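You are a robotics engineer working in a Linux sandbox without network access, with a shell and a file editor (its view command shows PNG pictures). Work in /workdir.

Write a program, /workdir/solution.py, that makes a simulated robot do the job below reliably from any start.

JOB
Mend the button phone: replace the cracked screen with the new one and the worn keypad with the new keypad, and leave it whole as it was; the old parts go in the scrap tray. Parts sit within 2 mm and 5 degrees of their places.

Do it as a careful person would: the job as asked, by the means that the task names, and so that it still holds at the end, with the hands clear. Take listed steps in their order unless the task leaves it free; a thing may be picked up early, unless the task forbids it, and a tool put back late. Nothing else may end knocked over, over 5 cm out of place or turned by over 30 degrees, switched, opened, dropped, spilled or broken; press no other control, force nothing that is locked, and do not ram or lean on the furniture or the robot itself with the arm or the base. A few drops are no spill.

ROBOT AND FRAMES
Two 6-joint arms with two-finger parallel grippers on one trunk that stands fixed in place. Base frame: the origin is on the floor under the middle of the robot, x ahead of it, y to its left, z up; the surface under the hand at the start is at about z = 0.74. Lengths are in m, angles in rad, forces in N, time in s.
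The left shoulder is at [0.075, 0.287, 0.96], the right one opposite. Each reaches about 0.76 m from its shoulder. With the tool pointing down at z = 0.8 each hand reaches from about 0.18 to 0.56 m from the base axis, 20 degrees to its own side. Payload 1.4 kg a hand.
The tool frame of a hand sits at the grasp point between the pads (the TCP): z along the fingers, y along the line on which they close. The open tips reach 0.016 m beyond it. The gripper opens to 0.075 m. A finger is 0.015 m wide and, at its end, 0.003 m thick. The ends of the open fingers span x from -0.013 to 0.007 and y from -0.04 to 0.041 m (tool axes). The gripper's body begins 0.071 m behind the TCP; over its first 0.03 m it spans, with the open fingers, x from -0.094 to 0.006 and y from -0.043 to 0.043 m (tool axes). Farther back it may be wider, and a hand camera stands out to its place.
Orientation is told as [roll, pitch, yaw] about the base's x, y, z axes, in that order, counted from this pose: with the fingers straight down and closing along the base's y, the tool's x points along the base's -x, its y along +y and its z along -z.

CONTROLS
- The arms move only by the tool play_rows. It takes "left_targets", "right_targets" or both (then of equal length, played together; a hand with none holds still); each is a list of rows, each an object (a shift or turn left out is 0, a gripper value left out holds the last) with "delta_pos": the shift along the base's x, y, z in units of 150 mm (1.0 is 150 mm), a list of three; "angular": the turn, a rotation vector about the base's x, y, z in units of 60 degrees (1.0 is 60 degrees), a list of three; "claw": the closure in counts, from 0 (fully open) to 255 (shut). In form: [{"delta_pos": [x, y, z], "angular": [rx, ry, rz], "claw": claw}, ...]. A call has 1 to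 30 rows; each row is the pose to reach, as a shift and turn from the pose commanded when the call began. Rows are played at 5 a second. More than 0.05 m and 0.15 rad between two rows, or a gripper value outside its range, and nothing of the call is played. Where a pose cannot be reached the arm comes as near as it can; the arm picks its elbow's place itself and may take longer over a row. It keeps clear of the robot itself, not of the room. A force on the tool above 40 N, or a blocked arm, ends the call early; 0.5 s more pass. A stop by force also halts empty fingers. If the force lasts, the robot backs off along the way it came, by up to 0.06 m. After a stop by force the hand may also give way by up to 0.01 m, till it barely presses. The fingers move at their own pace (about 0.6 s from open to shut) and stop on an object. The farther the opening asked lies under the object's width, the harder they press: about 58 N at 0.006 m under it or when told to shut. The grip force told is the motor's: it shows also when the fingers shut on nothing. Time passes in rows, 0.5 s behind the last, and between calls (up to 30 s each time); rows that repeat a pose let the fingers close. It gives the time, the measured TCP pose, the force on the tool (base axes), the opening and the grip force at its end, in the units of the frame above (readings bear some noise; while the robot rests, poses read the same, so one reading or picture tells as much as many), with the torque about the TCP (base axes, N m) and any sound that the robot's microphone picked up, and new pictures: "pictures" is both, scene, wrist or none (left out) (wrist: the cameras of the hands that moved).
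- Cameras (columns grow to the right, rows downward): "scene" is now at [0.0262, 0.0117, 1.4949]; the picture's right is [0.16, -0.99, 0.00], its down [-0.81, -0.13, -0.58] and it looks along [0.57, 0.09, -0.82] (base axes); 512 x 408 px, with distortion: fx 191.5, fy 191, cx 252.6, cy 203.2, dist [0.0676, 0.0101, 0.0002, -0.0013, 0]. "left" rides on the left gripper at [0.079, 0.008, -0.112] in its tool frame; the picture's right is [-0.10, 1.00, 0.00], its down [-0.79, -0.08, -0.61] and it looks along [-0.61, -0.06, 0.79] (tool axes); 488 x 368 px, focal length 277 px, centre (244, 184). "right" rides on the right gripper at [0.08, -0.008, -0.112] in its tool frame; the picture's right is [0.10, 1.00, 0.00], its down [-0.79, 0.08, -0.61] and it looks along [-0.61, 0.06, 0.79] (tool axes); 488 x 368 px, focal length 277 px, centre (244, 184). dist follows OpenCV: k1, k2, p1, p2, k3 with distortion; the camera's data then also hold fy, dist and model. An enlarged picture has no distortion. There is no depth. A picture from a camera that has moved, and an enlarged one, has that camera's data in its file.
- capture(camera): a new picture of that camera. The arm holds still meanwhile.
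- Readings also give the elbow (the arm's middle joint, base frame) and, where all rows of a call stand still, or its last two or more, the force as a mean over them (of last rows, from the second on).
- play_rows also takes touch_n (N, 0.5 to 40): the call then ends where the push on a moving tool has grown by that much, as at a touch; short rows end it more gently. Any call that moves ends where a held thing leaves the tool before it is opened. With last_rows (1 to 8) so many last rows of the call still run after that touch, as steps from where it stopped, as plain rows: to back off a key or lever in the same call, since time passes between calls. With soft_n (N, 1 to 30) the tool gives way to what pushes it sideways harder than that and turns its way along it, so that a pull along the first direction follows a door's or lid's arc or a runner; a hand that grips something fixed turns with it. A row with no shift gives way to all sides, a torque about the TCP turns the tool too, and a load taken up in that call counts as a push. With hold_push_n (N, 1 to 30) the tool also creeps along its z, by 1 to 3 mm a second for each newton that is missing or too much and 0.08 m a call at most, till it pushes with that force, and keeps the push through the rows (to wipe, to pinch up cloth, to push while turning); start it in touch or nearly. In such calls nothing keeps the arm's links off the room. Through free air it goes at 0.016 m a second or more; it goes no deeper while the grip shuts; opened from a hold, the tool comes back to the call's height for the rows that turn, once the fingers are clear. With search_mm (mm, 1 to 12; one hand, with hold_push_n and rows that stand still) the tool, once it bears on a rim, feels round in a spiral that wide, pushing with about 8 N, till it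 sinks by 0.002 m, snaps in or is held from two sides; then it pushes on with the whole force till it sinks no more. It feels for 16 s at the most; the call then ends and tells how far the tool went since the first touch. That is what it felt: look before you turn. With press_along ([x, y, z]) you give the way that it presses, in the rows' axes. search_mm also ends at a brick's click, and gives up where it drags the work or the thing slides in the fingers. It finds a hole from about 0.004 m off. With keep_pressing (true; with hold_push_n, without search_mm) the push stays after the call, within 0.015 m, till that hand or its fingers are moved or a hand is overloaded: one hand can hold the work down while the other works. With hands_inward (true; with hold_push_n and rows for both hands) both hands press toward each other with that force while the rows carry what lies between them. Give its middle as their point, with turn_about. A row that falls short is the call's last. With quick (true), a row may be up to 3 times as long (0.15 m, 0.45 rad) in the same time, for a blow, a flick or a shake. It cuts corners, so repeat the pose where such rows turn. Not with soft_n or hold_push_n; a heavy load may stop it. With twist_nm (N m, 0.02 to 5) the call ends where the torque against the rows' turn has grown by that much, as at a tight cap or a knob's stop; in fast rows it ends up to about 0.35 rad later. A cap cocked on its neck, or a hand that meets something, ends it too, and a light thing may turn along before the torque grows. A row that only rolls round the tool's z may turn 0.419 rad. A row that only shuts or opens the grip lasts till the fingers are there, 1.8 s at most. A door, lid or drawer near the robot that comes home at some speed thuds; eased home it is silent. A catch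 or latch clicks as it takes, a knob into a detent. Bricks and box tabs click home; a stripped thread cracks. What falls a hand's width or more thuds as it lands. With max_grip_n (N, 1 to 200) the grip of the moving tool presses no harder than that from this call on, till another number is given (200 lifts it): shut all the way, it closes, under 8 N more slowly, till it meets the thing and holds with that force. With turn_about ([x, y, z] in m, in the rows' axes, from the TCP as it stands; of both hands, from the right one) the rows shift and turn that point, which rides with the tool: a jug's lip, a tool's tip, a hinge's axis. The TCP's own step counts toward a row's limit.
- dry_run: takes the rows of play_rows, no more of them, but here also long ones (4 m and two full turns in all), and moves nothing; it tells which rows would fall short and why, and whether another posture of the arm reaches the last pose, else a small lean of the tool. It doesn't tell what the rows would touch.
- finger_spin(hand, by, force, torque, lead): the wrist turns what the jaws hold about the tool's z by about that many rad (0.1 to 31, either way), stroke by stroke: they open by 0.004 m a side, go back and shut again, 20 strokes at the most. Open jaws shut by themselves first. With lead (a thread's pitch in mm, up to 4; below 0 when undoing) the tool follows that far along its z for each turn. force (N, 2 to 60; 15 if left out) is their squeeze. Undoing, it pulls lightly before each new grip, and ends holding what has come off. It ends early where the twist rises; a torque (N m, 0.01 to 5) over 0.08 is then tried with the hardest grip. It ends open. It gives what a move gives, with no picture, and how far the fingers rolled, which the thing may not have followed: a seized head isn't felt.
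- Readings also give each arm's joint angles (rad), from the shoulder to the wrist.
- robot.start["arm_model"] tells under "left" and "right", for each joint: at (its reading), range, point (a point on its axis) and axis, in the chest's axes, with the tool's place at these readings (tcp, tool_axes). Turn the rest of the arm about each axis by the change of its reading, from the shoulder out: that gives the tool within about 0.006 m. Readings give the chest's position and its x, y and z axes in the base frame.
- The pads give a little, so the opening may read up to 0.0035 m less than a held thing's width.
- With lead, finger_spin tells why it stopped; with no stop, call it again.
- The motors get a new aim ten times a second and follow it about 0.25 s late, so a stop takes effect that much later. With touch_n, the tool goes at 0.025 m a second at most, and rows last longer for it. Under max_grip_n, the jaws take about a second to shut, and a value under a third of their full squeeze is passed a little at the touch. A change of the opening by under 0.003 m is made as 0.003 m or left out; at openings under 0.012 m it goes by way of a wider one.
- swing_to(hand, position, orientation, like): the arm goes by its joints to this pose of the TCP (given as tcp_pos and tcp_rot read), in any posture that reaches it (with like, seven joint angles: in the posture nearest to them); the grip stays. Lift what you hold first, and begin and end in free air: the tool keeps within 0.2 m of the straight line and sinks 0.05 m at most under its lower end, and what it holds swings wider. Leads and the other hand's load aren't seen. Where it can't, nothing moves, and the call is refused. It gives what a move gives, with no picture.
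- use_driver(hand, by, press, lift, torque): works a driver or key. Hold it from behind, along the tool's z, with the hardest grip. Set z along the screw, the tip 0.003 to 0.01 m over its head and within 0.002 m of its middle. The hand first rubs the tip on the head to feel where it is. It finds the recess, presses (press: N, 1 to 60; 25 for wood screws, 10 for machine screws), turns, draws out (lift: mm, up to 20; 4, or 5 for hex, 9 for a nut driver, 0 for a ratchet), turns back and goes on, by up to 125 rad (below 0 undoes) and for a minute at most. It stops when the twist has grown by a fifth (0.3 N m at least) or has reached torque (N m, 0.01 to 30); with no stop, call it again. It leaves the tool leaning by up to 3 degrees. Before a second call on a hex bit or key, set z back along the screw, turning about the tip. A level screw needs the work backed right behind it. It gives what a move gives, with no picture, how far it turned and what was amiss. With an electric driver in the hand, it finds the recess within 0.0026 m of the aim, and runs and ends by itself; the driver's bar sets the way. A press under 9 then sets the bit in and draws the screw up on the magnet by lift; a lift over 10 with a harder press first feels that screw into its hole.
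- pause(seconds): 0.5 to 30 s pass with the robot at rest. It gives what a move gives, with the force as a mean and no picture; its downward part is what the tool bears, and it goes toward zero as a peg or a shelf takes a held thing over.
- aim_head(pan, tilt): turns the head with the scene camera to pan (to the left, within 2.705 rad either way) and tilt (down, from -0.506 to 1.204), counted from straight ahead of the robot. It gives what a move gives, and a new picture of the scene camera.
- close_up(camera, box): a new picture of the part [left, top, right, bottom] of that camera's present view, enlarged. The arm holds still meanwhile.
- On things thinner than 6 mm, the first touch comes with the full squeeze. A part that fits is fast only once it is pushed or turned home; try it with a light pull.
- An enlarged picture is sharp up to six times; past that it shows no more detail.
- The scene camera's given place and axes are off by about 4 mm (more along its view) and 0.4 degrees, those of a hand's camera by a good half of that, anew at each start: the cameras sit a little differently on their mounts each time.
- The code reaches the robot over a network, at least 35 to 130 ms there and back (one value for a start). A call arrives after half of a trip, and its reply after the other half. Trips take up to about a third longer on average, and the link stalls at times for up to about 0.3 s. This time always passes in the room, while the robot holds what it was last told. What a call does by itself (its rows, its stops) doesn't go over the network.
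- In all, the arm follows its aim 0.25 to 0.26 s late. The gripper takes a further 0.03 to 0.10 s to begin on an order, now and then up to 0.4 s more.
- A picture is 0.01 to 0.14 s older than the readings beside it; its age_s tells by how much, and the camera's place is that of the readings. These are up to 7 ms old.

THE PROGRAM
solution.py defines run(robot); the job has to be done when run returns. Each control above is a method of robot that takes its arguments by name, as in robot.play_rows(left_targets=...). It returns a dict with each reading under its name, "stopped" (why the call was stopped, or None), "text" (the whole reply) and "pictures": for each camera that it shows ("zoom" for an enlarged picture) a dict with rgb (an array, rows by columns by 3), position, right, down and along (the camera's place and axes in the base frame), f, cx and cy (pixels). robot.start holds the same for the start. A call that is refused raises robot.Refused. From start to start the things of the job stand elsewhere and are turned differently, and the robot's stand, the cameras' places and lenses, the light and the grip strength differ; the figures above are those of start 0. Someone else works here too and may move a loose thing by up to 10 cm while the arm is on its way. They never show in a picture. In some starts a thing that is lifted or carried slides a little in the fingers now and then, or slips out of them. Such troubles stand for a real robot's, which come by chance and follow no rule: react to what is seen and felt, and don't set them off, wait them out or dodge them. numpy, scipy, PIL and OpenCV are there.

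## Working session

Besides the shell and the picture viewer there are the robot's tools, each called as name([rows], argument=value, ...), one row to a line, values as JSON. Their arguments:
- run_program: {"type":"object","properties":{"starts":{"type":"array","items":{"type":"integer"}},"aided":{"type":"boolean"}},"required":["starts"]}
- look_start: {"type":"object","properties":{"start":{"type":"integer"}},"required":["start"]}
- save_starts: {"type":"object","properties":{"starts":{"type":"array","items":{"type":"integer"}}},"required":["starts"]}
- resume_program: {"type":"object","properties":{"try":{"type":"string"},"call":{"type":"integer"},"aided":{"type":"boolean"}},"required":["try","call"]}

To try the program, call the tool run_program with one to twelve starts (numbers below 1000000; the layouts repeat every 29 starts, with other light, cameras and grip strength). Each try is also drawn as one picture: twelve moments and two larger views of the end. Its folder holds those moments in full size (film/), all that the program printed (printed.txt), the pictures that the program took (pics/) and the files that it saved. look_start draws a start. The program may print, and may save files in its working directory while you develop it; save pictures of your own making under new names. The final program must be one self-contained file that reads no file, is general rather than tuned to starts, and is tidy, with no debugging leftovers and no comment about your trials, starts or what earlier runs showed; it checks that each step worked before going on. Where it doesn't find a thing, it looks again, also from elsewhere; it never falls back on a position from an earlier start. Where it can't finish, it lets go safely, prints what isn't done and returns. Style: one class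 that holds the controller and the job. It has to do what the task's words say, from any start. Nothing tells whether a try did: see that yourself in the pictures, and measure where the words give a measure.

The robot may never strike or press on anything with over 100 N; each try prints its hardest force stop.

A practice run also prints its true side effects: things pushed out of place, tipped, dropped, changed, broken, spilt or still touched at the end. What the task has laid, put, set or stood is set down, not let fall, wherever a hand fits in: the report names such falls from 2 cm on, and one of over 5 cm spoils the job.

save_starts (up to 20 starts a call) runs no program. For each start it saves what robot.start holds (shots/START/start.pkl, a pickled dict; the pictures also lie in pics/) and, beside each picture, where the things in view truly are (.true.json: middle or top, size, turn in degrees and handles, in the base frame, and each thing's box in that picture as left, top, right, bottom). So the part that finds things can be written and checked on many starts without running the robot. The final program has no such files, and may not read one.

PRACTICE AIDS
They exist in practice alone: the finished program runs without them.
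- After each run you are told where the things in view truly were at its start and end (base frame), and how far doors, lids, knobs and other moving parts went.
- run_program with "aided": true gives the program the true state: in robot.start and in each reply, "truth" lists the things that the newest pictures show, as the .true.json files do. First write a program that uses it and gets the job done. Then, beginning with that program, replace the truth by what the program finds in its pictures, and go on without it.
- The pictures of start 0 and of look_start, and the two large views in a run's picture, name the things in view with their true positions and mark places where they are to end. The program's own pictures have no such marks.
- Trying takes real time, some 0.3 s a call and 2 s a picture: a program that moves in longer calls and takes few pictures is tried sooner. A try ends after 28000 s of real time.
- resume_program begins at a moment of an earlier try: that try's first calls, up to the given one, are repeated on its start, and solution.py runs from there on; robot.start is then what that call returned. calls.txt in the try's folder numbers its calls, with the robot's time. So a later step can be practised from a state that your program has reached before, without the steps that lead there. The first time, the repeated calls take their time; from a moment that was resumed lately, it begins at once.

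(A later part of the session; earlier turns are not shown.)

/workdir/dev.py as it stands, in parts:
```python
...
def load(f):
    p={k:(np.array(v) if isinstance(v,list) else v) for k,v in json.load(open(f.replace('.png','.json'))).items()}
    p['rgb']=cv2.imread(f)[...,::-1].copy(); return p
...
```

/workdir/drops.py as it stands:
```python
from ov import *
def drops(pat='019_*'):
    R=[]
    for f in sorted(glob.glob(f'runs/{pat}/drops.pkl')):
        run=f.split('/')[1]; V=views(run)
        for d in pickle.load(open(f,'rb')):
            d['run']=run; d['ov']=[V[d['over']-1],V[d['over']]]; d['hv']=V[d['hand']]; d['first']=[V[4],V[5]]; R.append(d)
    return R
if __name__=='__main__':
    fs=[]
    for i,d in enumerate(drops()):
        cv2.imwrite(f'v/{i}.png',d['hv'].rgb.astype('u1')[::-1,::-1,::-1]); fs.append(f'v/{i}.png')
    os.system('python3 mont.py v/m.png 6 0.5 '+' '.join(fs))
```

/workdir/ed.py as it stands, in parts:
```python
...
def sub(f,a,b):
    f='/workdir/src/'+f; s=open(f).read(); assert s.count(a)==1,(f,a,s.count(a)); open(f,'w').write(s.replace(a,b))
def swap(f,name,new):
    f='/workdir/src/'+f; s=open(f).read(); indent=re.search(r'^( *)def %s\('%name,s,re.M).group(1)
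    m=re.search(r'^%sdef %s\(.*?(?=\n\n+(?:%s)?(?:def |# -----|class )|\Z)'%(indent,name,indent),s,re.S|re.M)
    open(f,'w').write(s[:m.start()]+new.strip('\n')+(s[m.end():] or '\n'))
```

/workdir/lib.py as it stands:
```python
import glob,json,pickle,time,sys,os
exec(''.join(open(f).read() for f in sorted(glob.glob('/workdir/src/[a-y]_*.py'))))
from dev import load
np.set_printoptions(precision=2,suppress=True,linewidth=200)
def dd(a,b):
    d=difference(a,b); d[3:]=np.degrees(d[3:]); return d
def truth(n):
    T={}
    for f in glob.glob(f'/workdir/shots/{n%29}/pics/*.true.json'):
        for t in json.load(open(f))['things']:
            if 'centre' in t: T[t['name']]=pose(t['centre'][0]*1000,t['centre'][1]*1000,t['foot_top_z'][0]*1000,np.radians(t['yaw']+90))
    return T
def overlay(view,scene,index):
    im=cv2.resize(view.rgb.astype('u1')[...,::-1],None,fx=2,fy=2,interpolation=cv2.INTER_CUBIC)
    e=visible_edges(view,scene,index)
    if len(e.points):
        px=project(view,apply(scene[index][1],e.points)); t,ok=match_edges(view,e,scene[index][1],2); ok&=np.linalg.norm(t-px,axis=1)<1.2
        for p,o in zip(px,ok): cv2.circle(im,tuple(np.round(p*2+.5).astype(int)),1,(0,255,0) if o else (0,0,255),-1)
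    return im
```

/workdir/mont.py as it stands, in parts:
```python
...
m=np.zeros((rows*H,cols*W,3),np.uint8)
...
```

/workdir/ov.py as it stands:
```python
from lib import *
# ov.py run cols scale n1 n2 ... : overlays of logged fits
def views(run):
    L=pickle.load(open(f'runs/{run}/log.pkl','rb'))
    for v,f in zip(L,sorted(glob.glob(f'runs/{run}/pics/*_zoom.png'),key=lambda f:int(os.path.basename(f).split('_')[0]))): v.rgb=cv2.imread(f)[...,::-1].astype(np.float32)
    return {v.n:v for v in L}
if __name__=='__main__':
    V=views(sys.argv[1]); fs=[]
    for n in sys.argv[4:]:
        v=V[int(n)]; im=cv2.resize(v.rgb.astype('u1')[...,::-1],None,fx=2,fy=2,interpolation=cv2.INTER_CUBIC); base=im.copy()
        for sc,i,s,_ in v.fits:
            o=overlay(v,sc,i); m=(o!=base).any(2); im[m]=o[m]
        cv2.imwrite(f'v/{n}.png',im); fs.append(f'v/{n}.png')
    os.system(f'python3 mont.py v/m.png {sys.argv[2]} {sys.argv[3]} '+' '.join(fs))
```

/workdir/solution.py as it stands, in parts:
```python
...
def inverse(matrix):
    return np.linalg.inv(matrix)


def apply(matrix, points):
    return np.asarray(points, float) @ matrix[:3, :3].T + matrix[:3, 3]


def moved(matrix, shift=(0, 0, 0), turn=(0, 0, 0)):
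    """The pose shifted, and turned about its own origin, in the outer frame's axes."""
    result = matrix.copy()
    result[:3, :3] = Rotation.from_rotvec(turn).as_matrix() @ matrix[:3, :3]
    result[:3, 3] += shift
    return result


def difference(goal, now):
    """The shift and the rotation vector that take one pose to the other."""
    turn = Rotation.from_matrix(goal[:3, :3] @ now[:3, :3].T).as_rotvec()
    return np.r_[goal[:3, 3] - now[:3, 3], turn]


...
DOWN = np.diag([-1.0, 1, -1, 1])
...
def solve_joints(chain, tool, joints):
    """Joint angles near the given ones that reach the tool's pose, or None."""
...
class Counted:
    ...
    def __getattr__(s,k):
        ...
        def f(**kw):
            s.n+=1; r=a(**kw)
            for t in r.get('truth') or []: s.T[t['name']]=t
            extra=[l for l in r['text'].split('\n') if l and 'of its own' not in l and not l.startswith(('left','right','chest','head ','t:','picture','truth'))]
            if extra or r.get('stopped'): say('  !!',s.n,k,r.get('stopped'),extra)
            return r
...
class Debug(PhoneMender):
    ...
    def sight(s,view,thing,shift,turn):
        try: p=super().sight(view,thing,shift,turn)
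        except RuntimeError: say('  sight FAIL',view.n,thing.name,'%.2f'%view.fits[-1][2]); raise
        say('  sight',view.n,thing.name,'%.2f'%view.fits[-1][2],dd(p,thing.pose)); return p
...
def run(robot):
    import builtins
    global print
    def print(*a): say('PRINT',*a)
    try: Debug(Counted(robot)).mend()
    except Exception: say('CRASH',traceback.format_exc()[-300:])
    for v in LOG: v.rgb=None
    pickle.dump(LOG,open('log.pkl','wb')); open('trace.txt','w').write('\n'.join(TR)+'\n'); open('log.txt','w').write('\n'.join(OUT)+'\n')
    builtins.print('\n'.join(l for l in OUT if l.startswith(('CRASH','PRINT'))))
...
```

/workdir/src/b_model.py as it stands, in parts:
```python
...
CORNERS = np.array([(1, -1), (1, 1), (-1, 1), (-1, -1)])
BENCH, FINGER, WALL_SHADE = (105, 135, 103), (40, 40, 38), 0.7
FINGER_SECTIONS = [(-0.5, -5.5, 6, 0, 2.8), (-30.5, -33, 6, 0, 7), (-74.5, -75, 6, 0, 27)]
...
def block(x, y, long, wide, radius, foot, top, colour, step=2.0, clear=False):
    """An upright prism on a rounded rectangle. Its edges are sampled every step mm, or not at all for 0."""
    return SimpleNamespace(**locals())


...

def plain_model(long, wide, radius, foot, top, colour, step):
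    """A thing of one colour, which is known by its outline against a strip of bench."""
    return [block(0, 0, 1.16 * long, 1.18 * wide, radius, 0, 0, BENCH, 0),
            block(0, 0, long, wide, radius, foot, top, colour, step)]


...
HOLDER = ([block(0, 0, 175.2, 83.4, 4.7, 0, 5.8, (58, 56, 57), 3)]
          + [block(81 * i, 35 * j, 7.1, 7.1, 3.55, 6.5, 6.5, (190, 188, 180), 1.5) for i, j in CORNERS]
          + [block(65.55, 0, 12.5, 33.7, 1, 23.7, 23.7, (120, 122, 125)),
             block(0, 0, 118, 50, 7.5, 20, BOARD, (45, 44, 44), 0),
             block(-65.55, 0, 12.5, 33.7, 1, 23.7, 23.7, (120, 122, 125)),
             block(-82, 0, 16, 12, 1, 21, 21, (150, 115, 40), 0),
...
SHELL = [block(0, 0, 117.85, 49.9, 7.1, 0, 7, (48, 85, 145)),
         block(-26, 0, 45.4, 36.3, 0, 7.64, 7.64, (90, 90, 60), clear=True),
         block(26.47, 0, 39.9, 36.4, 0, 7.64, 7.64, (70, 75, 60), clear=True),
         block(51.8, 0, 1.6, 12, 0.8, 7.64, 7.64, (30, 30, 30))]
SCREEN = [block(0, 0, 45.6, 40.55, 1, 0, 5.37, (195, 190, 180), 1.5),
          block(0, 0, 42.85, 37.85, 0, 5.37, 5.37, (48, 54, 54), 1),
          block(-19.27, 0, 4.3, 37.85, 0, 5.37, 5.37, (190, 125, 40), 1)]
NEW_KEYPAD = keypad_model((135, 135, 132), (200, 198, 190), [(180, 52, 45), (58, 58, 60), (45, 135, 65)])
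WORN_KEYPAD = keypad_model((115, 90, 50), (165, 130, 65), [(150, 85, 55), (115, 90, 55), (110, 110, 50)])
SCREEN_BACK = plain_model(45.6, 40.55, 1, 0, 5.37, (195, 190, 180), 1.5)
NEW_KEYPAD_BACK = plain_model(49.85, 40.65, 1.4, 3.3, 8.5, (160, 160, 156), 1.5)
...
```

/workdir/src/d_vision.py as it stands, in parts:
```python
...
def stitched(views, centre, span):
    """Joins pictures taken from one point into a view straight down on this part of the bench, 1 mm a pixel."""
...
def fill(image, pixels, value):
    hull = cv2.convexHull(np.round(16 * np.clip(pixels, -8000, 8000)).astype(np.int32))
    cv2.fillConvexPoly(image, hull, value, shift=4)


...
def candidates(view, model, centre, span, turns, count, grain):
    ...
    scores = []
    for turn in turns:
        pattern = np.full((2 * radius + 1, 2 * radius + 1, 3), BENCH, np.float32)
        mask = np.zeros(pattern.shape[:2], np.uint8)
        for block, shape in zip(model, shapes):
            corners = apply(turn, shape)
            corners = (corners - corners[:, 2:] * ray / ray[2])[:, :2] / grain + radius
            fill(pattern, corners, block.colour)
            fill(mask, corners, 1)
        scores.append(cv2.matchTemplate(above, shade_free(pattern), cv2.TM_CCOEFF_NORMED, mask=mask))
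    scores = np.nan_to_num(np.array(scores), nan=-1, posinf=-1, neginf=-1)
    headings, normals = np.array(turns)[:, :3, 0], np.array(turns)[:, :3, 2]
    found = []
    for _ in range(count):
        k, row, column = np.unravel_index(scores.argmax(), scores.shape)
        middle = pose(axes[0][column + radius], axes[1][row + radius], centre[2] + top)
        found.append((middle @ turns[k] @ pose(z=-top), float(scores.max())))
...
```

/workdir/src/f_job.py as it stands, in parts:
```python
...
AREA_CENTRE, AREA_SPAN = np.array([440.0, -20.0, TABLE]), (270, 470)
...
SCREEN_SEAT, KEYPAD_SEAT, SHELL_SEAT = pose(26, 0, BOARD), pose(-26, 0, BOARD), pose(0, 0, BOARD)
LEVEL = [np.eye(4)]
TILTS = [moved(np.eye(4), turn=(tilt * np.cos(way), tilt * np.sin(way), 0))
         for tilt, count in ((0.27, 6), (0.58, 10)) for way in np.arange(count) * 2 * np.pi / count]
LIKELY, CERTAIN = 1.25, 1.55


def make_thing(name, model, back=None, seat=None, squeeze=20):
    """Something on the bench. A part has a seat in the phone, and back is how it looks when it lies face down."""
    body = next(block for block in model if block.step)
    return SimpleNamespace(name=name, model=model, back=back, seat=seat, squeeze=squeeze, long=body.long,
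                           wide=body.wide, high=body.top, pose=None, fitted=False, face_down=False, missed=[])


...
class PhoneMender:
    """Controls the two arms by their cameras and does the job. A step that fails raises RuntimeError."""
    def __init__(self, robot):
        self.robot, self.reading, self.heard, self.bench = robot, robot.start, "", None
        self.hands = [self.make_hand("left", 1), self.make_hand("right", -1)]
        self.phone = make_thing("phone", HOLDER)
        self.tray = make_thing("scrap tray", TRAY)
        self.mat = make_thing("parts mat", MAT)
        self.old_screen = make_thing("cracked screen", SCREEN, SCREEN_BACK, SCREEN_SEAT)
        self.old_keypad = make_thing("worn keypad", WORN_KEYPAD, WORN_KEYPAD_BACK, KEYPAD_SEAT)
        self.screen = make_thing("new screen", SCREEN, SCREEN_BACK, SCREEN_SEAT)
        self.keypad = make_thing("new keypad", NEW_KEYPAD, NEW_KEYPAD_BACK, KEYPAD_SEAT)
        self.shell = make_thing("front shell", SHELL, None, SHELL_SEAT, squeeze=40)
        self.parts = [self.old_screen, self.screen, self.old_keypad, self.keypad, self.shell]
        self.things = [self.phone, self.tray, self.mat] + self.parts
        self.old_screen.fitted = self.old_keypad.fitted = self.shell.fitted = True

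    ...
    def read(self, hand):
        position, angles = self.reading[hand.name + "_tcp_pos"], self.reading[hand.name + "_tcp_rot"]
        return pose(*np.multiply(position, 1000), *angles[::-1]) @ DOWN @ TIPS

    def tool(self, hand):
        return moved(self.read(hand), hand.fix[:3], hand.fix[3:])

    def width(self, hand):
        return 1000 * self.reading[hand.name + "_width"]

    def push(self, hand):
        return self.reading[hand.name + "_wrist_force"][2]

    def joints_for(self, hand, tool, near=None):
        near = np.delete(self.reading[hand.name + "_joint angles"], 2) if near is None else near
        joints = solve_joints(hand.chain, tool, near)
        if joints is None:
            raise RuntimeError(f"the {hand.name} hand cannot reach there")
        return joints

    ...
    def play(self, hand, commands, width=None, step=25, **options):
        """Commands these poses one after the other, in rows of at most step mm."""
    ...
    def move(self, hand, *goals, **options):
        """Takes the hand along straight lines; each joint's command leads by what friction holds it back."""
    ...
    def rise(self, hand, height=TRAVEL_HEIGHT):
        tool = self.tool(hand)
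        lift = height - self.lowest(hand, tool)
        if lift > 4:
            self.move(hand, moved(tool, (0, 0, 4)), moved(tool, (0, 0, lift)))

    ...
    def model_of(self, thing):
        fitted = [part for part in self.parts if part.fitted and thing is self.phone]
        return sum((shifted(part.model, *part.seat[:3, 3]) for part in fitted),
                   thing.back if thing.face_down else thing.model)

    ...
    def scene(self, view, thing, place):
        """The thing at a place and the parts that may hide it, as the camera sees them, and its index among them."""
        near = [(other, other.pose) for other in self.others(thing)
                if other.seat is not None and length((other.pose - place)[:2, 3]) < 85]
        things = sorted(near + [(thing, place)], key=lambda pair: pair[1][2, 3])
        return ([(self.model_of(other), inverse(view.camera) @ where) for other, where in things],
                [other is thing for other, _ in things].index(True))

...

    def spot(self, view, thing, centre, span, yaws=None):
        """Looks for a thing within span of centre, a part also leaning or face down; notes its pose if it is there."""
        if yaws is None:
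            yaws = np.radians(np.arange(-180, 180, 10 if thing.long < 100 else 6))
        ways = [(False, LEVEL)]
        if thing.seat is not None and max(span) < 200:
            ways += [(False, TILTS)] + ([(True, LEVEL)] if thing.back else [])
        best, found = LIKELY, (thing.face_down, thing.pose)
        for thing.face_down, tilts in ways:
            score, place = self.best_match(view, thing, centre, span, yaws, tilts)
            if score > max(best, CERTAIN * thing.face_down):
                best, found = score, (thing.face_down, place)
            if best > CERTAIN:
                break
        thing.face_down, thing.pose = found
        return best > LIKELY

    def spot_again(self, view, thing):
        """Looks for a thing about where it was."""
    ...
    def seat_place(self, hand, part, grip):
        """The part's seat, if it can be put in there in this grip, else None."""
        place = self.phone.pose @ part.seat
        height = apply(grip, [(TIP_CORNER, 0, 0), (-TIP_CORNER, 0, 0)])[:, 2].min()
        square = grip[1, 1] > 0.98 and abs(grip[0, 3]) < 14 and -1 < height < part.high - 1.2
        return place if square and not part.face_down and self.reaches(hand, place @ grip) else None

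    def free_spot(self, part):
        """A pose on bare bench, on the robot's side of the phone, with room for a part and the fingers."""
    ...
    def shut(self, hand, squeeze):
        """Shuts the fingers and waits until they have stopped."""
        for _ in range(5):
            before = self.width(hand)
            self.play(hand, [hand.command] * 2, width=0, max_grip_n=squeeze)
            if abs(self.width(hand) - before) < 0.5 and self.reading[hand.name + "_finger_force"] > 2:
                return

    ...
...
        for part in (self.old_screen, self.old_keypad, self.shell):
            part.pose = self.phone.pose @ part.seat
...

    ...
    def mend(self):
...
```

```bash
        if not self.spot_again(self.look_at(hand, part, 30), part):
            self.search(part)

    def misfit(self, part):
        """How far a part is from its seat: across, upward in the mean and upward at its highest corner."""
        offsets = apply(inverse(self.phone.pose @ part.seat) @ part.pose, footprint(part)) - footprint(part)
        return np.linalg.norm(offsets[:, :2], axis=1).max(), offsets[:, 2].mean(), offsets[:, 2].max()

    def observe(self, hand, shift=2.0, turn=0.015):
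        """Measures how the load sits in the fingers and where the hand is over the phone."""
        view = self.look_at(hand, hand.load, 25)
        self.measure_load(hand, view)
        self.register(hand, view, shift, turn)

    def insert(self, hand):
        """Lines the load up over its seat and lowers it in; tells whether it went in."""
        part = hand.load

        def over(height):
            return self.phone.pose @ part.seat @ pose(z=height) @ inverse(hand.held)

        high, low = (11.5, 4.5) if part is self.shell else (8, 3.6)
        for _ in range(3):
            self.move(hand, over(high))
            self.observe(hand)
            if self.is_at(hand, over(high), 2, 2.5) and length(difference(over(high), self.tool(hand))[3:]) < 0.012:
                break
        self.settle(hand, over(high - 1), 0.8, 1.5)
        for _ in range(4):
            self.settle(hand, over(low), 0.35, 0.7)
            self.observe(hand)
            if self.is_at(hand, over(low), 0.55, 1.0):
                break
        for height in (1, -0.5, -1):
            self.nudge(hand, over(height))
        self.press(hand, 4)
        self.observe(hand)
        across, up, _ = self.misfit(part)
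        return across < 1.6 and up < (2.5 if part is self.shell else 1.1)

    def snap_home(self, hand):
        """Pushes the shell down until it snaps, and eases off gently."""
        force = 4
        while force < 32 and not self.snapped():
            force += 5
            self.press(hand, force)
        for less in range(force - 5, 5, -5):
            self.press(hand, less)

    def snapped(self):
        return self.heard.rfind("snap") > self.heard.rfind("pop")

    def in_tray(self, part):
        x, y, z = (inverse(self.tray.pose) @ part.pose)[:3, 3]
        return abs(x) < self.tray.long / 2 - 16 and abs(y) < self.tray.wide / 2 - 16 and z < 16

    # ------------------------------------------------------------ the steps

    def survey(self):
        if self.phone.pose is None and not self.spot_anywhere(self.overview(), self.phone):
            self.search_by_hand(self.phone)
        for part in (self.old_screen, self.old_keypad, self.shell):
            part.pose = self.phone.pose @ part.seat
        self.search(self.tray, self.screen, self.keypad)

    def take_off(self, part):
        if length((part.pose - self.phone.pose)[:2, 3]) < 125:
            self.set_down(self.pick(part, self.bench_place), self.bench_place)

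    def scrap(self, part):
        if not self.in_tray(part):
            hand = self.pick(part, self.tray_place)
            self.carry(hand, self.tray_place, 40)
            view = self.look_at(hand, self.tray, 10)
            self.measure_load(hand, view)
            if not self.spot_again(view, self.tray):
                raise RuntimeError("the scrap tray is not where it was")
            self.set_down(hand, self.tray_place)
        if not self.in_tray(part):
            raise RuntimeError(f"the {part.name} is not in the tray")

    def install(self, part):
        hand = self.pick(part, self.seat_place)
        self.carry(hand, self.seat_place, 18)
        self.observe(hand, 5, 0.03)
        self.heard = ""
        if not any(self.insert(hand) for _ in range(4)):
            raise RuntimeError(f"the {part.name} does not go in")
        if part is self.shell:
            self.snap_home(hand)
        self.release(hand, 4 if part is self.shell else 0.5)
        view = self.look_at(hand, part, 25)
        self.register(hand, view)
        part.pose = self.sight(view, part, 2.0, 0.03)
        across, up, highest = self.misfit(part)
        if across > 1.6 or up > 1 or highest > 1.6 or (part is self.shell and not self.snapped()):
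            raise RuntimeError(f"the {part.name} does not sit in its place")
        part.pose, part.fitted = self.phone.pose @ part.seat, True

    def check_tray(self):
        self.search(self.tray, self.old_screen, self.old_keypad)
        self.scrap(self.old_screen)
        self.scrap(self.old_keypad)

    def free_hands(self):
        """Lays down whatever is held, on the bench if that can be reached, and takes the arms out of the way."""
        for hand in self.hands:
            if hand.load and not hand.load.fitted and self.bench_place(hand, hand.load, inverse(hand.held)) is not None:
                self.set_down(hand, self.bench_place)
            elif hand.load:
                self.lower(hand)
                self.release(hand)
        for hand in self.hands:
            self.park(hand)

    def attempt(self, step, *parts):
        """Does a step; after a mishap it frees the hands, looks where things are and tries again."""
        for number in range(8):
            try:
                if number:
                    self.free_hands()
                if number and parts:
                    self.search(*parts)
                step(*parts)
                return True
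            except RuntimeError as mishap:
                print(f"Mishap: {mishap}")
        return False

    def mend(self):
        steps = [("finding the phone, the tray and the new parts", self.survey),
                 ("taking the front shell off", self.take_off, self.shell),
                 ("scrapping the cracked screen", self.scrap, self.old_screen),
                 ("scrapping the worn keypad", self.scrap, self.old_keypad),
                 ("fitting the new screen", self.install, self.screen),
                 ("fitting the new keypad", self.install, self.keypad),
                 ("snapping the front shell on", self.install, self.shell),
                 ("checking that the old parts lie in the tray", self.check_tray)]
        while steps and self.attempt(*steps[0][1:]):
            del steps[0]
        if not self.attempt(self.free_hands):
            steps.append(("taking the hands clear",))
        print("Not done: " + "; ".join(step[0] for step in steps) if steps else "The phone is mended.")


def run(robot):
    PhoneMender(robot).mend()
E
cat > tdrop.py <<'E'
from drops import *
import lib
r=pickle.load(open('shots/0/start.pkl','rb'))
class T(PhoneMender):
    def best_match(s,*a):
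        b=super().best_match(*a); s.sc.append(round(b[0],2)); return b
def err(p,t):
    c=apply(p.pose,(0,0,max(b.top for b in p.model)/2))-1000*np.array(t['centre'])
    return '%s y%4.0f t%3.0f/%d%s'%(c.round().astype(int),(np.degrees(yaw_of(p.pose))-t['yaw']-90+180)%360-180,np.degrees(tilt_of(p.pose)),t['tilt'],'F' if p.face_down else '')
def one(run):
    out=[]; D=drops(run); m=T(SimpleNamespace(start=r)); m.sc=[]
    m.overview=lambda: stitched(D[0]['first'],AREA_CENTRE,np.add(AREA_SPAN,50)); t0=time.time(); m.survey(); out.append(f'{run} {m.sc} {time.time()-t0:.1f}')
    m.shell.fitted=False; m.shell.pose=m.phone.pose@pose(-140,80)
    for d in D:
        p=[p for p in m.parts if p.name==d['name']][0]; p.pose=d['last']; p.fitted=False
        if p is m.screen: m.old_keypad.fitted=False
        v=stitched(d['ov'],AREA_CENTRE,np.add(AREA_SPAN,50)); m.sc=[]; t0=time.time()
        ok=m.spot_again(v,p) or m.spot_anywhere(v,p); s=f'{p.name[:9]:9} {ok:d} {m.sc} {err(p,d["truth"])} {time.time()-t0:.0f}s |'; m.sc=[]; keep=p.pose
        ok=m.spot_again(d['hv'],p); out.append(s+f' {ok:d} {m.sc} {err(p,d["truth"])}'); p.pose=keep
    return '\n'.join(out)
if __name__=='__main__':
    from multiprocessing import Pool
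    print('\n'.join(Pool(4).map(one,[os.path.basename(f) for f in sorted(glob.glob('runs/019_*'))])))
E
nproc; OMP_NUM_THREADS=1 python3 tdrop.py
```

```text
2
019_start15 [1.7, 1.85, 0.46, 1.93, 1.7] 12.0
cracked s 1 [0.63, 1.24, 0.37, 1.72] [12  5 -1] y  -1 t  1/0 5s | 1 [1.86] [9 7 0] y  -0 t  1/0
worn keyp 1 [0.74, 0.76, 0.66, 1.66] [11  5  0] y  -0 t  9/10 5s | 1 [1.65] [ 9  8 -2] y   1 t 11/10
new scree 1 [1.79] [13  5  0] y   1 t  4/4 0s | 1 [1.85] [11  6 -1] y   1 t  4/4
new keypa 1 [1.69] [12  5  0] y  -2 t 10/14 0s | 1 [1.71] [10  5 -2] y   1 t 15/14
front she 1 [0.85, 1.57] [9 5 3] y  -1 t 37/37 2s | 0 [0.33, 1.13] [9 5 3] y  -1 t 37/37
019_start16 [1.68, 1.93, 1.49, 1.88, 1.76] 26.8
cracked s 1 [1.42, 1.49, 0.32] [-4 -3  2] y   2 t  4/0 2s | 1 [1.77] [-4 -2  1] y   0 t  1/0
new scree 1 [1.74] [-1 -3 -2] y   0 t 12/12 0s | 1 [1.89] [-3  0  1] y   0 t 10/12
new keypa 1 [1.79] [-2 -2  0] y   1 t 15/16 0s | 1 [1.67] [-4  1  1] y   0 t 15/16
front she 1 [1.5, 1.61] [-1 -3 -3] y  -0 t 14/14 2s | 1 [1.66] [-5  0  2] y  -0 t 13/14
019_start17 [1.72, 1.67, 1.48, 1.89, 1.73] 21.5
cracked s 1 [1.66] [-3 -4  1] y  -1 t  3/0 0s | 1 [1.75] [-3 -4  0] y   0 t  1/0
worn keyp 0 [0.67, 0.68, 0.94, 0.65, 0.98, 1.17, 1.16] [-10 -40  34] y 177 t  0/180 21s | 0 [0.4, 0.49, 0.58] [-10 -40  34] y 177 t  0/180
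new scree 1 [1.7] [-2 -3 -1] y   1 t 12/10 0s | 1 [1.9] [-1 -5 -1] y   0 t 10/10
new keypa 1 [1.81] [ 0 -3 -2] y   0 t  7/7 0s | 1 [1.83] [-1 -6 -2] y  -0 t  8/7
front she 1 [1.29, 1.58] [-5 -3  4] y   1 t 31/29 1s | 1 [0.7, 1.49] [-3 -1  0] y   0 t 28/29
019_start18 [1.7, 1.92, 1.16, 1.88, 1.7] 20.1
cracked s 1 [1.63] [ 3  9 -2] y   1 t  6/7 0s | 1 [1.81] [ 0 10  1] y   0 t  7/7
worn keyp 1 [0.74, 1.09, 0.88, 1.69] [1 9 0] y   0 t  1/0 4s | 1 [1.61] [-1 10  2] y   0 t  0/0
new scree 1 [1.81] [ 6  7 -6] y   1 t  1/0 0s | 1 [1.91] [-1 11  0] y   1 t  0/0
new keypa 1 [1.88] [1 9 0] y   1 t  1/0 0s | 1 [1.92] [-2 10  2] y   1 t  1/0
front she 1 [1.51, 1.63] [0 9 2] y  -0 t  6/7 2s | 1 [1.47, 1.52] [-1 10  2] y   1 t  7/7
019_start19 [1.72, 1.72, 1.53, 1.8, 1.7] 19.7
cracked s 1 [0.41, 0.46, 0.44, 0.89, 1.16, 1.76] [ 1 -2  2] y-179 t  7/180F 10s | 1 [0.47, 0.69, 1.78] [ 2 -2 -7] y 180 t  3/180F
worn keyp 1 [1.24, 1.39, 0.69] [ 0 -4  2] y  -2 t  2/0 1s | 1 [1.3, 1.38, 0.73] [-1 -1 -3] y  -1 t  1/0
new scree 1 [0.78, 0.77, 0.94, 0.95, 1.15, 1.84] [ 1 -3  1] y  -1 t 12/173F 10s | 0 [0.14, 0.19, 0.56] [ 1 -3  1] y  -1 t 12/173F
new keypa 1 [1.75] [ 1 -3 -2] y  -0 t  7/4 0s | 1 [1.71] [-1 -2  0] y  -0 t  4/4
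front she 1 [1.42, 1.58] [ 0 -3  2] y  -1 t  7/7 1s | 1 [1.48, 1.52] [-2  0  0] y  -1 t  6/7
019_start20 [1.7, 1.92, 1.43, 1.87, 1.68] 16.4
cracked s 1 [1.67] [-4 -2  1] y   1 t  2/0 0s | 1 [1.84] [-4 -1  2] y   0 t  0/0
worn keyp 1 [1.5, 1.58] [-4 -1  0] y   0 t  8/9 1s | 1 [1.58] [-6 -1  4] y   0 t  9/9
new scree 1 [1.8] [ 0 -2 -4] y   0 t 16/16 0s | 1 [1.88] [-5  1  3] y   0 t 16/16
new keypa 1 [1.59] [-4 -1  0] y   0 t 14/15 0s | 1 [1.28, 1.77] [-7  1  4] y   0 t 15/15
front she 1 [1.6] [-4 -1 -1] y  -0 t  7/7 0s | 1 [1.64] [-7 -1  4] y  -0 t  7/7
```

```bash
cd /workdir && python3 - <<'E'
from ed import *
sub('b_model.py','''def plain_model(long, wide, radius, foot, top, colour, step):
    """A thing of one colour, which is known by its outline against a strip of bench."""
    return [block(0, 0, 1.16 * long, 1.18 * wide, radius, 0, 0, BENCH, 0),''','''def plain_model(long, wide, radius, foot, top, colour, step, ground=BENCH):
    """A thing of one colour, which is known by its outline against a strip of the ground."""
    return [block(0, 0, 1.16 * long, 1.18 * wide, radius, 0, 0, ground, 0),''')
sub('b_model.py','''BENCH, FINGER, WALL_SHADE = (105, 135, 103), (40, 40, 38), 0.7''','''BENCH, FINGER, TRAY_RED, WALL_SHADE = (105, 135, 103), (40, 40, 38), (170, 55, 45), 0.7''')
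s=open('src/b_model.py').read(); s=s[:s.index('SCREEN_BACK')]+'''SCREEN_BACKS = [plain_model(45.6, 40.55, 1, 0, 5.37, (195, 190, 180), 1.5, ground) for ground in (BENCH, TRAY_RED)]
NEW_KEYPAD_BACK = plain_model(49.85, 40.65, 1.4, 3.3, 8.5, (160, 160, 156), 1.5)
WORN_KEYPAD_BACKS = [plain_model(49.85, 40.65, 1.4, 3.3, 8.5, (150, 125, 70), 1.5, ground)
                     for ground in (BENCH, TRAY_RED)]
TRAY = plain_model(150, 110, 10, 0, 24, TRAY_RED, 4)
TRAY_FLOOR = block(0, 0, 140, 100, 7, 4, 4, TRAY_RED)
MAT = (plain_model(160, 80, 9, 0, 3, (185, 175, 160), 4)
       + [block(42 * i, 0, 66, 52, 2, 3, 3, (185, 175, 160), 0, clear=True) for i in (-1, 1)]
       + [block(42 * i, 0, 32, 28, 2, 3, 13, (170, 160, 145), 0, clear=True) for i in (-1, 1)])
'''; open('src/b_model.py','w').write(s)
sub('b_model.py','''Its edges are sampled every step mm, or not at all for 0."""''','''Its edges are sampled every step mm, or not at all for 0.

    A clear block is a window or, without edges, a patch where anything may lie."""''')
sub('d_vision.py','fill(mask, corners, 1)','fill(mask, corners, int(block.step > 0 or not block.clear))')
swap('f_job.py','make_thing','''
def make_thing(name, models, seat=None, squeeze=20, likely=1.25):
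    """Something on the bench. Its first model shows it upright, the others face down; a part has a seat in the phone.

    A match in a picture counts from the score likely on."""
    body = next(block for block in models[0] if block.step)
    return SimpleNamespace(name=name, models=models, seat=seat, squeeze=squeeze, likely=likely, long=body.long,
                           wide=body.wide, high=body.top, pose=None, face=0, fitted=False, spare=None, missed=[])
''')
sub('f_job.py','LIKELY, CERTAIN = 1.25, 1.55','CERTAIN = 1.55')
s=open('src/f_job.py').read(); a=s.index('        self.phone = make_thing'); b=s.index('        self.parts =')
s=s[:a]+'''        self.phone = make_thing("phone", [HOLDER])
        self.tray = make_thing("scrap tray", [TRAY])
        self.mat = make_thing("parts mat", [MAT])
        self.old_screen = make_thing("cracked screen", [SCREEN, *SCREEN_BACKS], SCREEN_SEAT)
        self.old_keypad = make_thing("worn keypad", [WORN_KEYPAD, *WORN_KEYPAD_BACKS], KEYPAD_SEAT)
        self.screen = make_thing("new screen", [SCREEN, *SCREEN_BACKS], SCREEN_SEAT)
        self.keypad = make_thing("new keypad", [NEW_KEYPAD, NEW_KEYPAD_BACK], KEYPAD_SEAT)
        self.shell = make_thing("front shell", [SHELL], SHELL_SEAT, squeeze=40, likely=1.05)
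'''+s[b:]; open('src/f_job.py','w').write(s)
sub('f_job.py','''for part in fitted),
                   thing.back if thing.face_down else thing.model)''','''for part in fitted), thing.models[thing.face])''')
sub('f_job.py','not part.face_down','not part.face')
swap('f_job.py','spot','''
    def spot(self, view, thing, centre, span, yaws=None):
        """Looks for a thing within span of centre, a part also leaning or face down; notes its pose if it is there."""
        if yaws is None:
            yaws = np.radians(np.arange(-180, 180, 10 if thing.long < 100 else 6))
        ways = [(0, LEVEL)]
        if thing.seat is not None and max(span) < 200:
            ways += [(0, TILTS)] + [(face, LEVEL) for face in range(1, len(thing.models))]
        best, found = thing.likely, (thing.face, thing.pose)
        for thing.face, tilts in ways:
            score, place = self.best_match(view, thing, centre, span, yaws, tilts)
            if score > (CERTAIN if thing.face else best):
                best, found = score, (thing.face, place)
            if best > CERTAIN:
                break
        thing.face, thing.pose = found
        return best > thing.likely
''')
E
sed -i "s/p.face_down/p.face/; s/b in p.model)/b in p.models[0])/" tdrop.py
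cat > src/z_debug.py <<'E'

# ======== debug
import pickle, traceback, inspect, time
np.set_printoptions(precision=1,suppress=True,linewidth=200,floatmode='fixed')
DROP=0.0
def dd(a,b):
    d=difference(a,b); d[3:]=np.degrees(d[3:]); return d
LOG=[]; OUT=[]; TR=[]; RNG=np.random.default_rng()
def say(*a): OUT.append(' '.join(str(x) for x in a))
class Counted:
    def __init__(s,r): s._r=r; s.n=0; s.T={}
    def __getattr__(s,k):
        a=getattr(s._r,k)
        if k in('start','Refused'): return a
        def f(**kw):
            s.n+=1; r=a(**kw)
            for t in r.get('truth') or []: s.T[t['name']]=t
            extra=[l for l in r['text'].split('\n') if l and 'of its own' not in l and not l.startswith(('left','right','chest','head ','t:','picture','truth','stopped'))]
            if extra or r.get('stopped'): say('  !!',s.n,k,r.get('stopped'),extra)
            return r
        return f
_track=track
def track(view,scene,index,*a):
    p,sc=_track(view,scene,index,*a); sc2=list(scene); sc2[index]=(scene[index][0],p); view.fits.append((sc2,index,sc,scene[index][1])); return p,sc
_adjust=adjust
def adjust(*a):
    global AG
    r=_adjust(*a)
    if len(a[1].points) and not hasattr(a[1],'owners'): AG=r[1].mean()
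    return r
class Debug(PhoneMender):
    dropped=()
    def zoom(s,*a):
        v=super().zoom(*a); v.n=s.robot.n; v.fits=[]; v.truth=dict(s.robot.T); v.state={t.name:(t.pose,t.face,t.fitted) for t in s.things}; LOG.append(v); return v
    def sight(s,view,thing,shift,turn):
        try: p=super().sight(view,thing,shift,turn)
        except RuntimeError: say('  sight FAIL',view.n,thing.name,'%.2f'%view.fits[-1][2]); raise
        say('  sight',view.n,thing.name,'%.2f'%view.fits[-1][2],dd(p,thing.pose)); return p
    def best_match(s,*a):
        b=super().best_match(*a); s.sc.append(round(b[0],2)); return b
    def spot(s,view,thing,*a,**k):
        old=thing.pose; s.sc=[]; r=super().spot(view,thing,*a,**k); say('  spot',getattr(view,'n','o%d'%s.robot.n),thing.name,r,s.sc,dd(thing.pose,np.eye(4) if old is None else old) if r else '','FACE DOWN' if thing.face else '')
        if r and hasattr(view,'fits'): view.fits.append((*s.scene(view,thing,thing.pose),0,None))
        return r
    def settle(s,h,g,*a):
        n=s.robot.n; e=dd(s.tool(h),g); super().settle(h,g,*a); say('  settle',e,s.robot.n-n,dd(s.tool(h),g))
    def follow(s,h,*a):
        try: super().follow(h,*a)
        finally:
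            q=s.joints_for(h,s.read(h)); c=solve_joints(h.chain,h.command,q); TR.append(' '.join(str(x) for x in (s.robot.n,h.name[0],inspect.currentframe().f_back.f_back.f_code.co_name,s.tool(h)[:3,3],'lag',None if c is None else np.round(1000*(c-q)).astype(int),s.reading[h.name+'_wrist_force'],'w%.1f'%s.width(h),s.reading[h.name+'_finger_force'])))
    def press(s,h,f,**k):
        T=s.tool(h); super().press(h,f,**k); say('  press',f,s.reading[h.name+'_wrist_force'],dd(s.tool(h),T))
    def lower(s,h):
        n=s.robot.n; super().lower(h); say('  lower',s.robot.n-n,s.reading[h.name+'_wrist_force'],'z %.1f'%(s.tool(h)@h.held)[2,3])
    def misfit(s,p):
        r=super().misfit(p); t=s.robot.T.get(p.name,{}); say(' MISFIT',s.robot.n,inspect.currentframe().f_back.f_code.co_name,p.name,np.array(r),np.round(dd(inverse(s.phone.pose)@p.pose,p.seat),2).tolist(),t.get('centre'),t.get('tilt')); return r
    def choose_grip(s,p,*a):
        t=time.process_time(); h,g=super().choose_grip(p,*a); say('GRIP',s.robot.n,p.name,dd(p.pose,np.eye(4)),h.name,np.round(g.posture,2).tolist(),'z %.1f open %.0f cost %.1f %.0fs'%(g.tool[2,3],g.opening-g.size,g.cost,time.process_time()-t)); return h,g
    def calibrate(s,h):
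        M=h.mount; super().calibrate(h); say(' calib',h.name,'%.2f'%AG,dd(h.mount,M),dd(s.tool(h),s.read(h)))
    def pick(s,p,*a):
        h=super().pick(p,*a); say(' picked',s.robot.n,'w %.1f'%s.width(h),'corner',apply(inverse(h.held),[6.2,0,0]),dd(inverse(h.held)@DOWN,np.eye(4))[3:]); return h
    def carry(s,h,dest,height):
        p=h.load; place=dest(h,p,inverse(h.held)); key=(p.name,dest.__name__)
        if place is not None and key not in s.dropped and (p is s.shell or dest!=s.bench_place):
            s.dropped+=(key,)
            if RNG.random()<DROP:
                s.rise(h); a=s.tool(h); b=place@inverse(h.held); b[2,3]=a[2,3]; u=RNG.uniform(0,0.9); d=difference(b,a)*u
                s.move(h,moved(a,d[:3],d[3:])); say('PRINT drop %.2f'%u); h.load=None; s.play(h,[h.command]*2,width=75); h.load=p
                s.play(h,[moved(h.command,(0,0,20))]*2); s.play(h,[h.command]*5,width=0)
        super().carry(h,dest,height)
def run(robot):
    import builtins
    global print
    def print(*a): say('PRINT',R.n,*a)
    R=Counted(robot)
    try: Debug(R).mend()
    except Exception: say('CRASH',traceback.format_exc()[-500:])
    for v in LOG: v.rgb=None
    pickle.dump(LOG,open('log.pkl','wb')); open('trace.txt','w').write('\n'.join(TR)+'\n'); open('log.txt','w').write('\n'.join(OUT)+'\n')
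    builtins.print('; '.join(l[6:].replace('Mishap: ','') for l in OUT if l.startswith(('CRASH','PRINT'))))
E
cat > mk.sh <<'E'
cat src/[a-y]_*.py > solution.py
if [ "$1" != final ]; then sed "s/^DROP=0.0/DROP=${1:-0.0}/" src/z_debug.py >> solution.py; fi
python3 -m py_compile solution.py
E
OMP_NUM_THREADS=1 python3 tdrop.py | grep -E "^019|/1[78].| 0 \[" ; bash mk.sh
```

```text
multiprocessing.pool.RemoteTraceback: 
"""
Traceback (most recent call last):
  File "/workdir/tdrop.py", line 12, in one
    m.overview=lambda: stitched(D[0]['first'],AREA_CENTRE,np.add(AREA_SPAN,50)); t0=time.time(); m.survey(); out.append(f'{run} {m.sc} {time.time()-t0:.1f}')
                                                                                                 ~~~~~~~~^^
  File "<string>", line 1095, in survey
  File "<string>", line 779, in spot_anywhere
  File "<string>", line 756, in spot
  File "/workdir/tdrop.py", line 6, in best_match
    b=super().best_match(*a); s.sc.append(round(b[0],2)); return b
  File "<string>", line 737, in best_match
  File "<string>", line 678, in model_of
  File "<string>", line 678, in <genexpr>
AttributeError: 'types.SimpleNamespace' object has no attribute 'model'. Did you mean: 'models'?
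"""

The above exception was the direct cause of the following exception:

Traceback (most recent call last):
  File "/workdir/tdrop.py", line 23, in <module>
    print('\n'.join(Pool(4).map(one,[os.path.basename(f) for f in sorted(glob.glob('runs/019_*'))])))
                    ~~~~~~~~~~~^^^^^^^^^^^^^^^^^^^^^^^^^^^^^^^^^^^^^^^^^^^^^^^^^^^^^^^^^^^^^^^^^^^^
AttributeError: 'types.SimpleNamespace' object has no attribute 'model'
```

run_program(starts=[21,22], aided=true)

```text
start 21: the program ran to its end; ended at 4 s after 5 calls; force stops 0; side effects: none; picture: runs/020_start21/film.png
truly, at the start (base frame, m): new screen middle [0.47, -0.158, 0.756], turned -104.0 degrees; new keypad middle [0.388, -0.138, 0.757], turned -104.0 degrees; front shell middle [0.47, 0.02, 0.77], turned -90.0 degrees; cracked screen middle [0.496, 0.02, 0.769], turned -90.0 degrees; worn keypad middle [0.444, 0.02, 0.77], turned -90.0 degrees; mend scrap top [0.475, 0.22, 0.744], turned -90.0 degrees; small parts mat middle [0.429, -0.148, 0.746], turned -104.0 degrees; scrap tray middle [0.475, 0.22, 0.752], turned -90.0 degrees; press plate middle [0.445, -0.392, 0.756], turned -90.0 degrees; thumb nut middle [0.547, -0.32, 0.747], turned 0.0 degrees; leaflet middle [0.718, 0.103, 0.873], turned -107.0 degrees; thumb nut middle [0.547, -0.375, 0.747], turned 0.0 degrees
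truly, at the end (base frame, m): new screen middle [0.47, -0.158, 0.756], turned -104.0 degrees; new keypad middle [0.388, -0.138, 0.757], turned -104.0 degrees; front shell middle [0.47, 0.02, 0.77], turned -90.0 degrees; cracked screen middle [0.496, 0.02, 0.769], turned -90.0 degrees; worn keypad middle [0.444, 0.02, 0.77], turned -90.0 degrees; mend scrap top [0.475, 0.22, 0.744], turned -90.0 degrees; press plate middle [0.445, -0.392, 0.756], turned -90.0 degrees; press base middle [0.445, -0.6, 0.767], turned -90.0 degrees; thumb nut middle [0.547, -0.375, 0.747], turned 0.0 degrees; thumb nut middle [0.547, -0.43, 0.747], turned 0.0 degrees; scrap tray middle [0.475, 0.22, 0.752], turned -90.0 degrees; thumb nut middle [0.547, -0.32, 0.747], turned 0.0 degrees; thumb nut middle [0.547, -0.485, 0.747], turned 0.0 degrees; small parts mat middle [0.429, -0.148, 0.746], turned -104.0 degrees
ts) // 2,
                                            ~~~~~~~~~~~~~^^^^^^^
  File "solution.py", line 678, in model_of
    return sum((shifted(part.model, *part.seat[:3, 3]) for part in fitted), thing.models[thing.face])
  File "solution.py", line 678, in <genexpr>
    return sum((shifted(part.model, *part.seat[:3, 3]) for part in fitted), thing.models[thing.face])
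                        ^^^^^^^^^^
AttributeError: 'types.SimpleNamespace' object has no attribute 'model'. Did you mean: 'models'?

start 22: the program ran to its end; ended at 5 s after 5 calls; force stops 0; side effects: none; picture: runs/020_start22/film.png
truly, at the start (base frame, m): new screen middle [0.575, -0.279, 0.756], turned -118.0 degrees; new keypad middle [0.501, -0.239, 0.757], turned -118.0 degrees; front shell middle [0.47, -0.08, 0.77], turned -90.0 degrees; cracked screen middle [0.496, -0.08, 0.769], turned -90.0 degrees; worn keypad middle [0.444, -0.08, 0.77], turned -90.0 degrees; mend scrap top [0.475, 0.12, 0.744], turned -90.0 degrees; small parts mat middle [0.538, -0.259, 0.746], turned -118.0 degrees; scrap tray middle [0.475, 0.12, 0.752], turned -90.0 degrees; press plate middle [0.445, -0.492, 0.756], turned -90.0 degrees; thumb nut middle [0.547, -0.42, 0.747], turned 0.0 degrees; thumb nut middle [0.547, -0.475, 0.747], turned 0.0 degrees; thumb nut middle [0.547, -0.53, 0.747], turned 0.0 degrees
truly, at the end (base frame, m): new screen middle [0.575, -0.279, 0.756], turned -118.0 degrees; new keypad middle [0.501, -0.239, 0.757], turned -118.0 degrees; front shell middle [0.47, -0.08, 0.77], turned -90.0 degrees; cracked screen middle [0.496, -0.08, 0.769], turned -90.0 degrees; worn keypad middle [0.444, -0.08, 0.77], turned -90.0 degrees; mend scrap top [0.475, 0.12, 0.744], turned -90.0 degrees; press plate middle [0.445, -0.492, 0.756], turned -90.0 degrees; thumb nut middle [0.547, -0.42, 0.747], turned 0.0 degrees; thumb nut middle [0.547, -0.475, 0.747], turned 0.0 degrees; thumb nut middle [0.547, -0.53, 0.747], turned 0.0 degrees; small parts mat middle [0.538, -0.259, 0.746], turned -118.0 degrees; thumb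 nut middle [0.547, -0.585, 0.747], turned 0.0 degrees; press base middle [0.445, -0.7, 0.767], turned -90.0 degrees; scrap tray middle [0.475, 0.12, 0.752], turned -90.0 degrees
ts) // 2,
                                            ~~~~~~~~~~~~~^^^^^^^
  File "solution.py", line 678, in model_of
    return sum((shifted(part.model, *part.seat[:3, 3]) for part in fitted), thing.models[thing.face])
  File "solution.py", line 678, in <genexpr>
    return sum((shifted(part.model, *part.seat[:3, 3]) for part in fitted), thing.models[thing.face])
                        ^^^^^^^^^^
AttributeError: 'types.SimpleNamespace' object has no attribute 'model'. Did you mean: 'models'?
```

```bash
cd /workdir && sed -i 's/shifted(part.model, /shifted(part.models[0], /' src/f_job.py && OMP_NUM_THREADS=1 python3 tdrop.py 2>&1 | grep -E "^019|/1[78].| 0 \[|Error" ; bash mk.sh; cat > tplan.py <<'E'
from drops import *
r=pickle.load(open('shots/15/start.pkl','rb'))
D=drops('019_start15'); m=PhoneMender(SimpleNamespace(start=r))
m.bench=stitched(D[0]['first'],AREA_CENTRE,np.add(AREA_SPAN,50)); m.overview=lambda: m.bench; m.survey()
for p,d in((m.shell,m.bench_place),(m.old_screen,m.tray_place),(m.old_keypad,m.tray_place),(m.screen,m.seat_place),(m.keypad,m.seat_place),(m.shell,m.seat_place)):
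    t=time.time(); p.spare=m.free_spot(p); h,g=m.choose_grip(p,d); print(p.name,p.spare[:3,3],h.name,np.array(g.posture),g.opening,g.tool[2,3],g.cost,time.time()-t); p.pose=d(h,p,g.tool); p.fitted=d==m.seat_place
E
python3 tplan.py 2>&1 | tail
```

```text
019_start15 [1.7, 1.85, 1.7, 1.93, 1.72] 26.9
019_start16 [1.68, 1.93, 1.9, 1.88, 1.76] 24.2
019_start17 [1.72, 1.67, 1.89, 1.89, 1.73] 20.0
worn keyp 0 [0.67, 0.68, 0.94, 1.06, 0.65, 0.98, 1.17, 1.31, 1.16] [-10 -40  34] y 177 t  0/180 30s | 0 [0.4, 0.49, 0.58, 0.74] [-10 -40  34] y 177 t  0/180
019_start18 [1.7, 1.92, 1.61, 1.88, 1.68] 19.7
019_start19 [1.72, 1.72, 1.89, 1.8, 1.7] 16.8
cracked s 1 [0.41, 0.46, 0.44, 0.7, 0.89, 1.16, 1.76] [ 1 -2  2] y-179 t  7/180F 17s | 1 [0.47, 0.69, 1.78] [ 2 -2 -7] y 180 t  3/180F
new scree 1 [0.78, 0.77, 0.94, 0.93, 0.95, 1.15, 1.84] [ 1 -3  1] y  -1 t 12/173F 10s | 0 [0.14, 0.19, 0.56, 0.59] [ 1 -3  1] y  -1 t 12/173F
019_start20 [1.7, 1.92, 1.84, 1.87, 1.68] 18.7
front shell [330. -25. 740.] right [0.   0.18 0.  ] 67.9 2.9099833552401098 0.2222222222222222 0.099609375
cracked screen [ 340. -125.  740.] right [0.   0.36 0.  ] 58.55 3.3841002463055574 0.40222222222222215 0.19636058807373047
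worn keypad [ 340. -125.  740.] right [0.   0.54 0.  ] 58.65 4.3876431482493015 0.5822222222222222 0.2847006320953369
new screen [ 340. -125.  740.] right [0.   0.24 0.  ] 58.55 2.6737562838482347 0.28222222222222226 0.16147232055664062
new keypad [ 340. -125.  740.] right [0.   0.18 0.  ] 58.65 2.3099833552401097 0.2222222222222222 0.15012407302856445
front shell [330. -25. 740.] right [0.   0.18 0.  ] 67.9 2.9099833552401098 0.2222222222222222 0.09760737419128418
```

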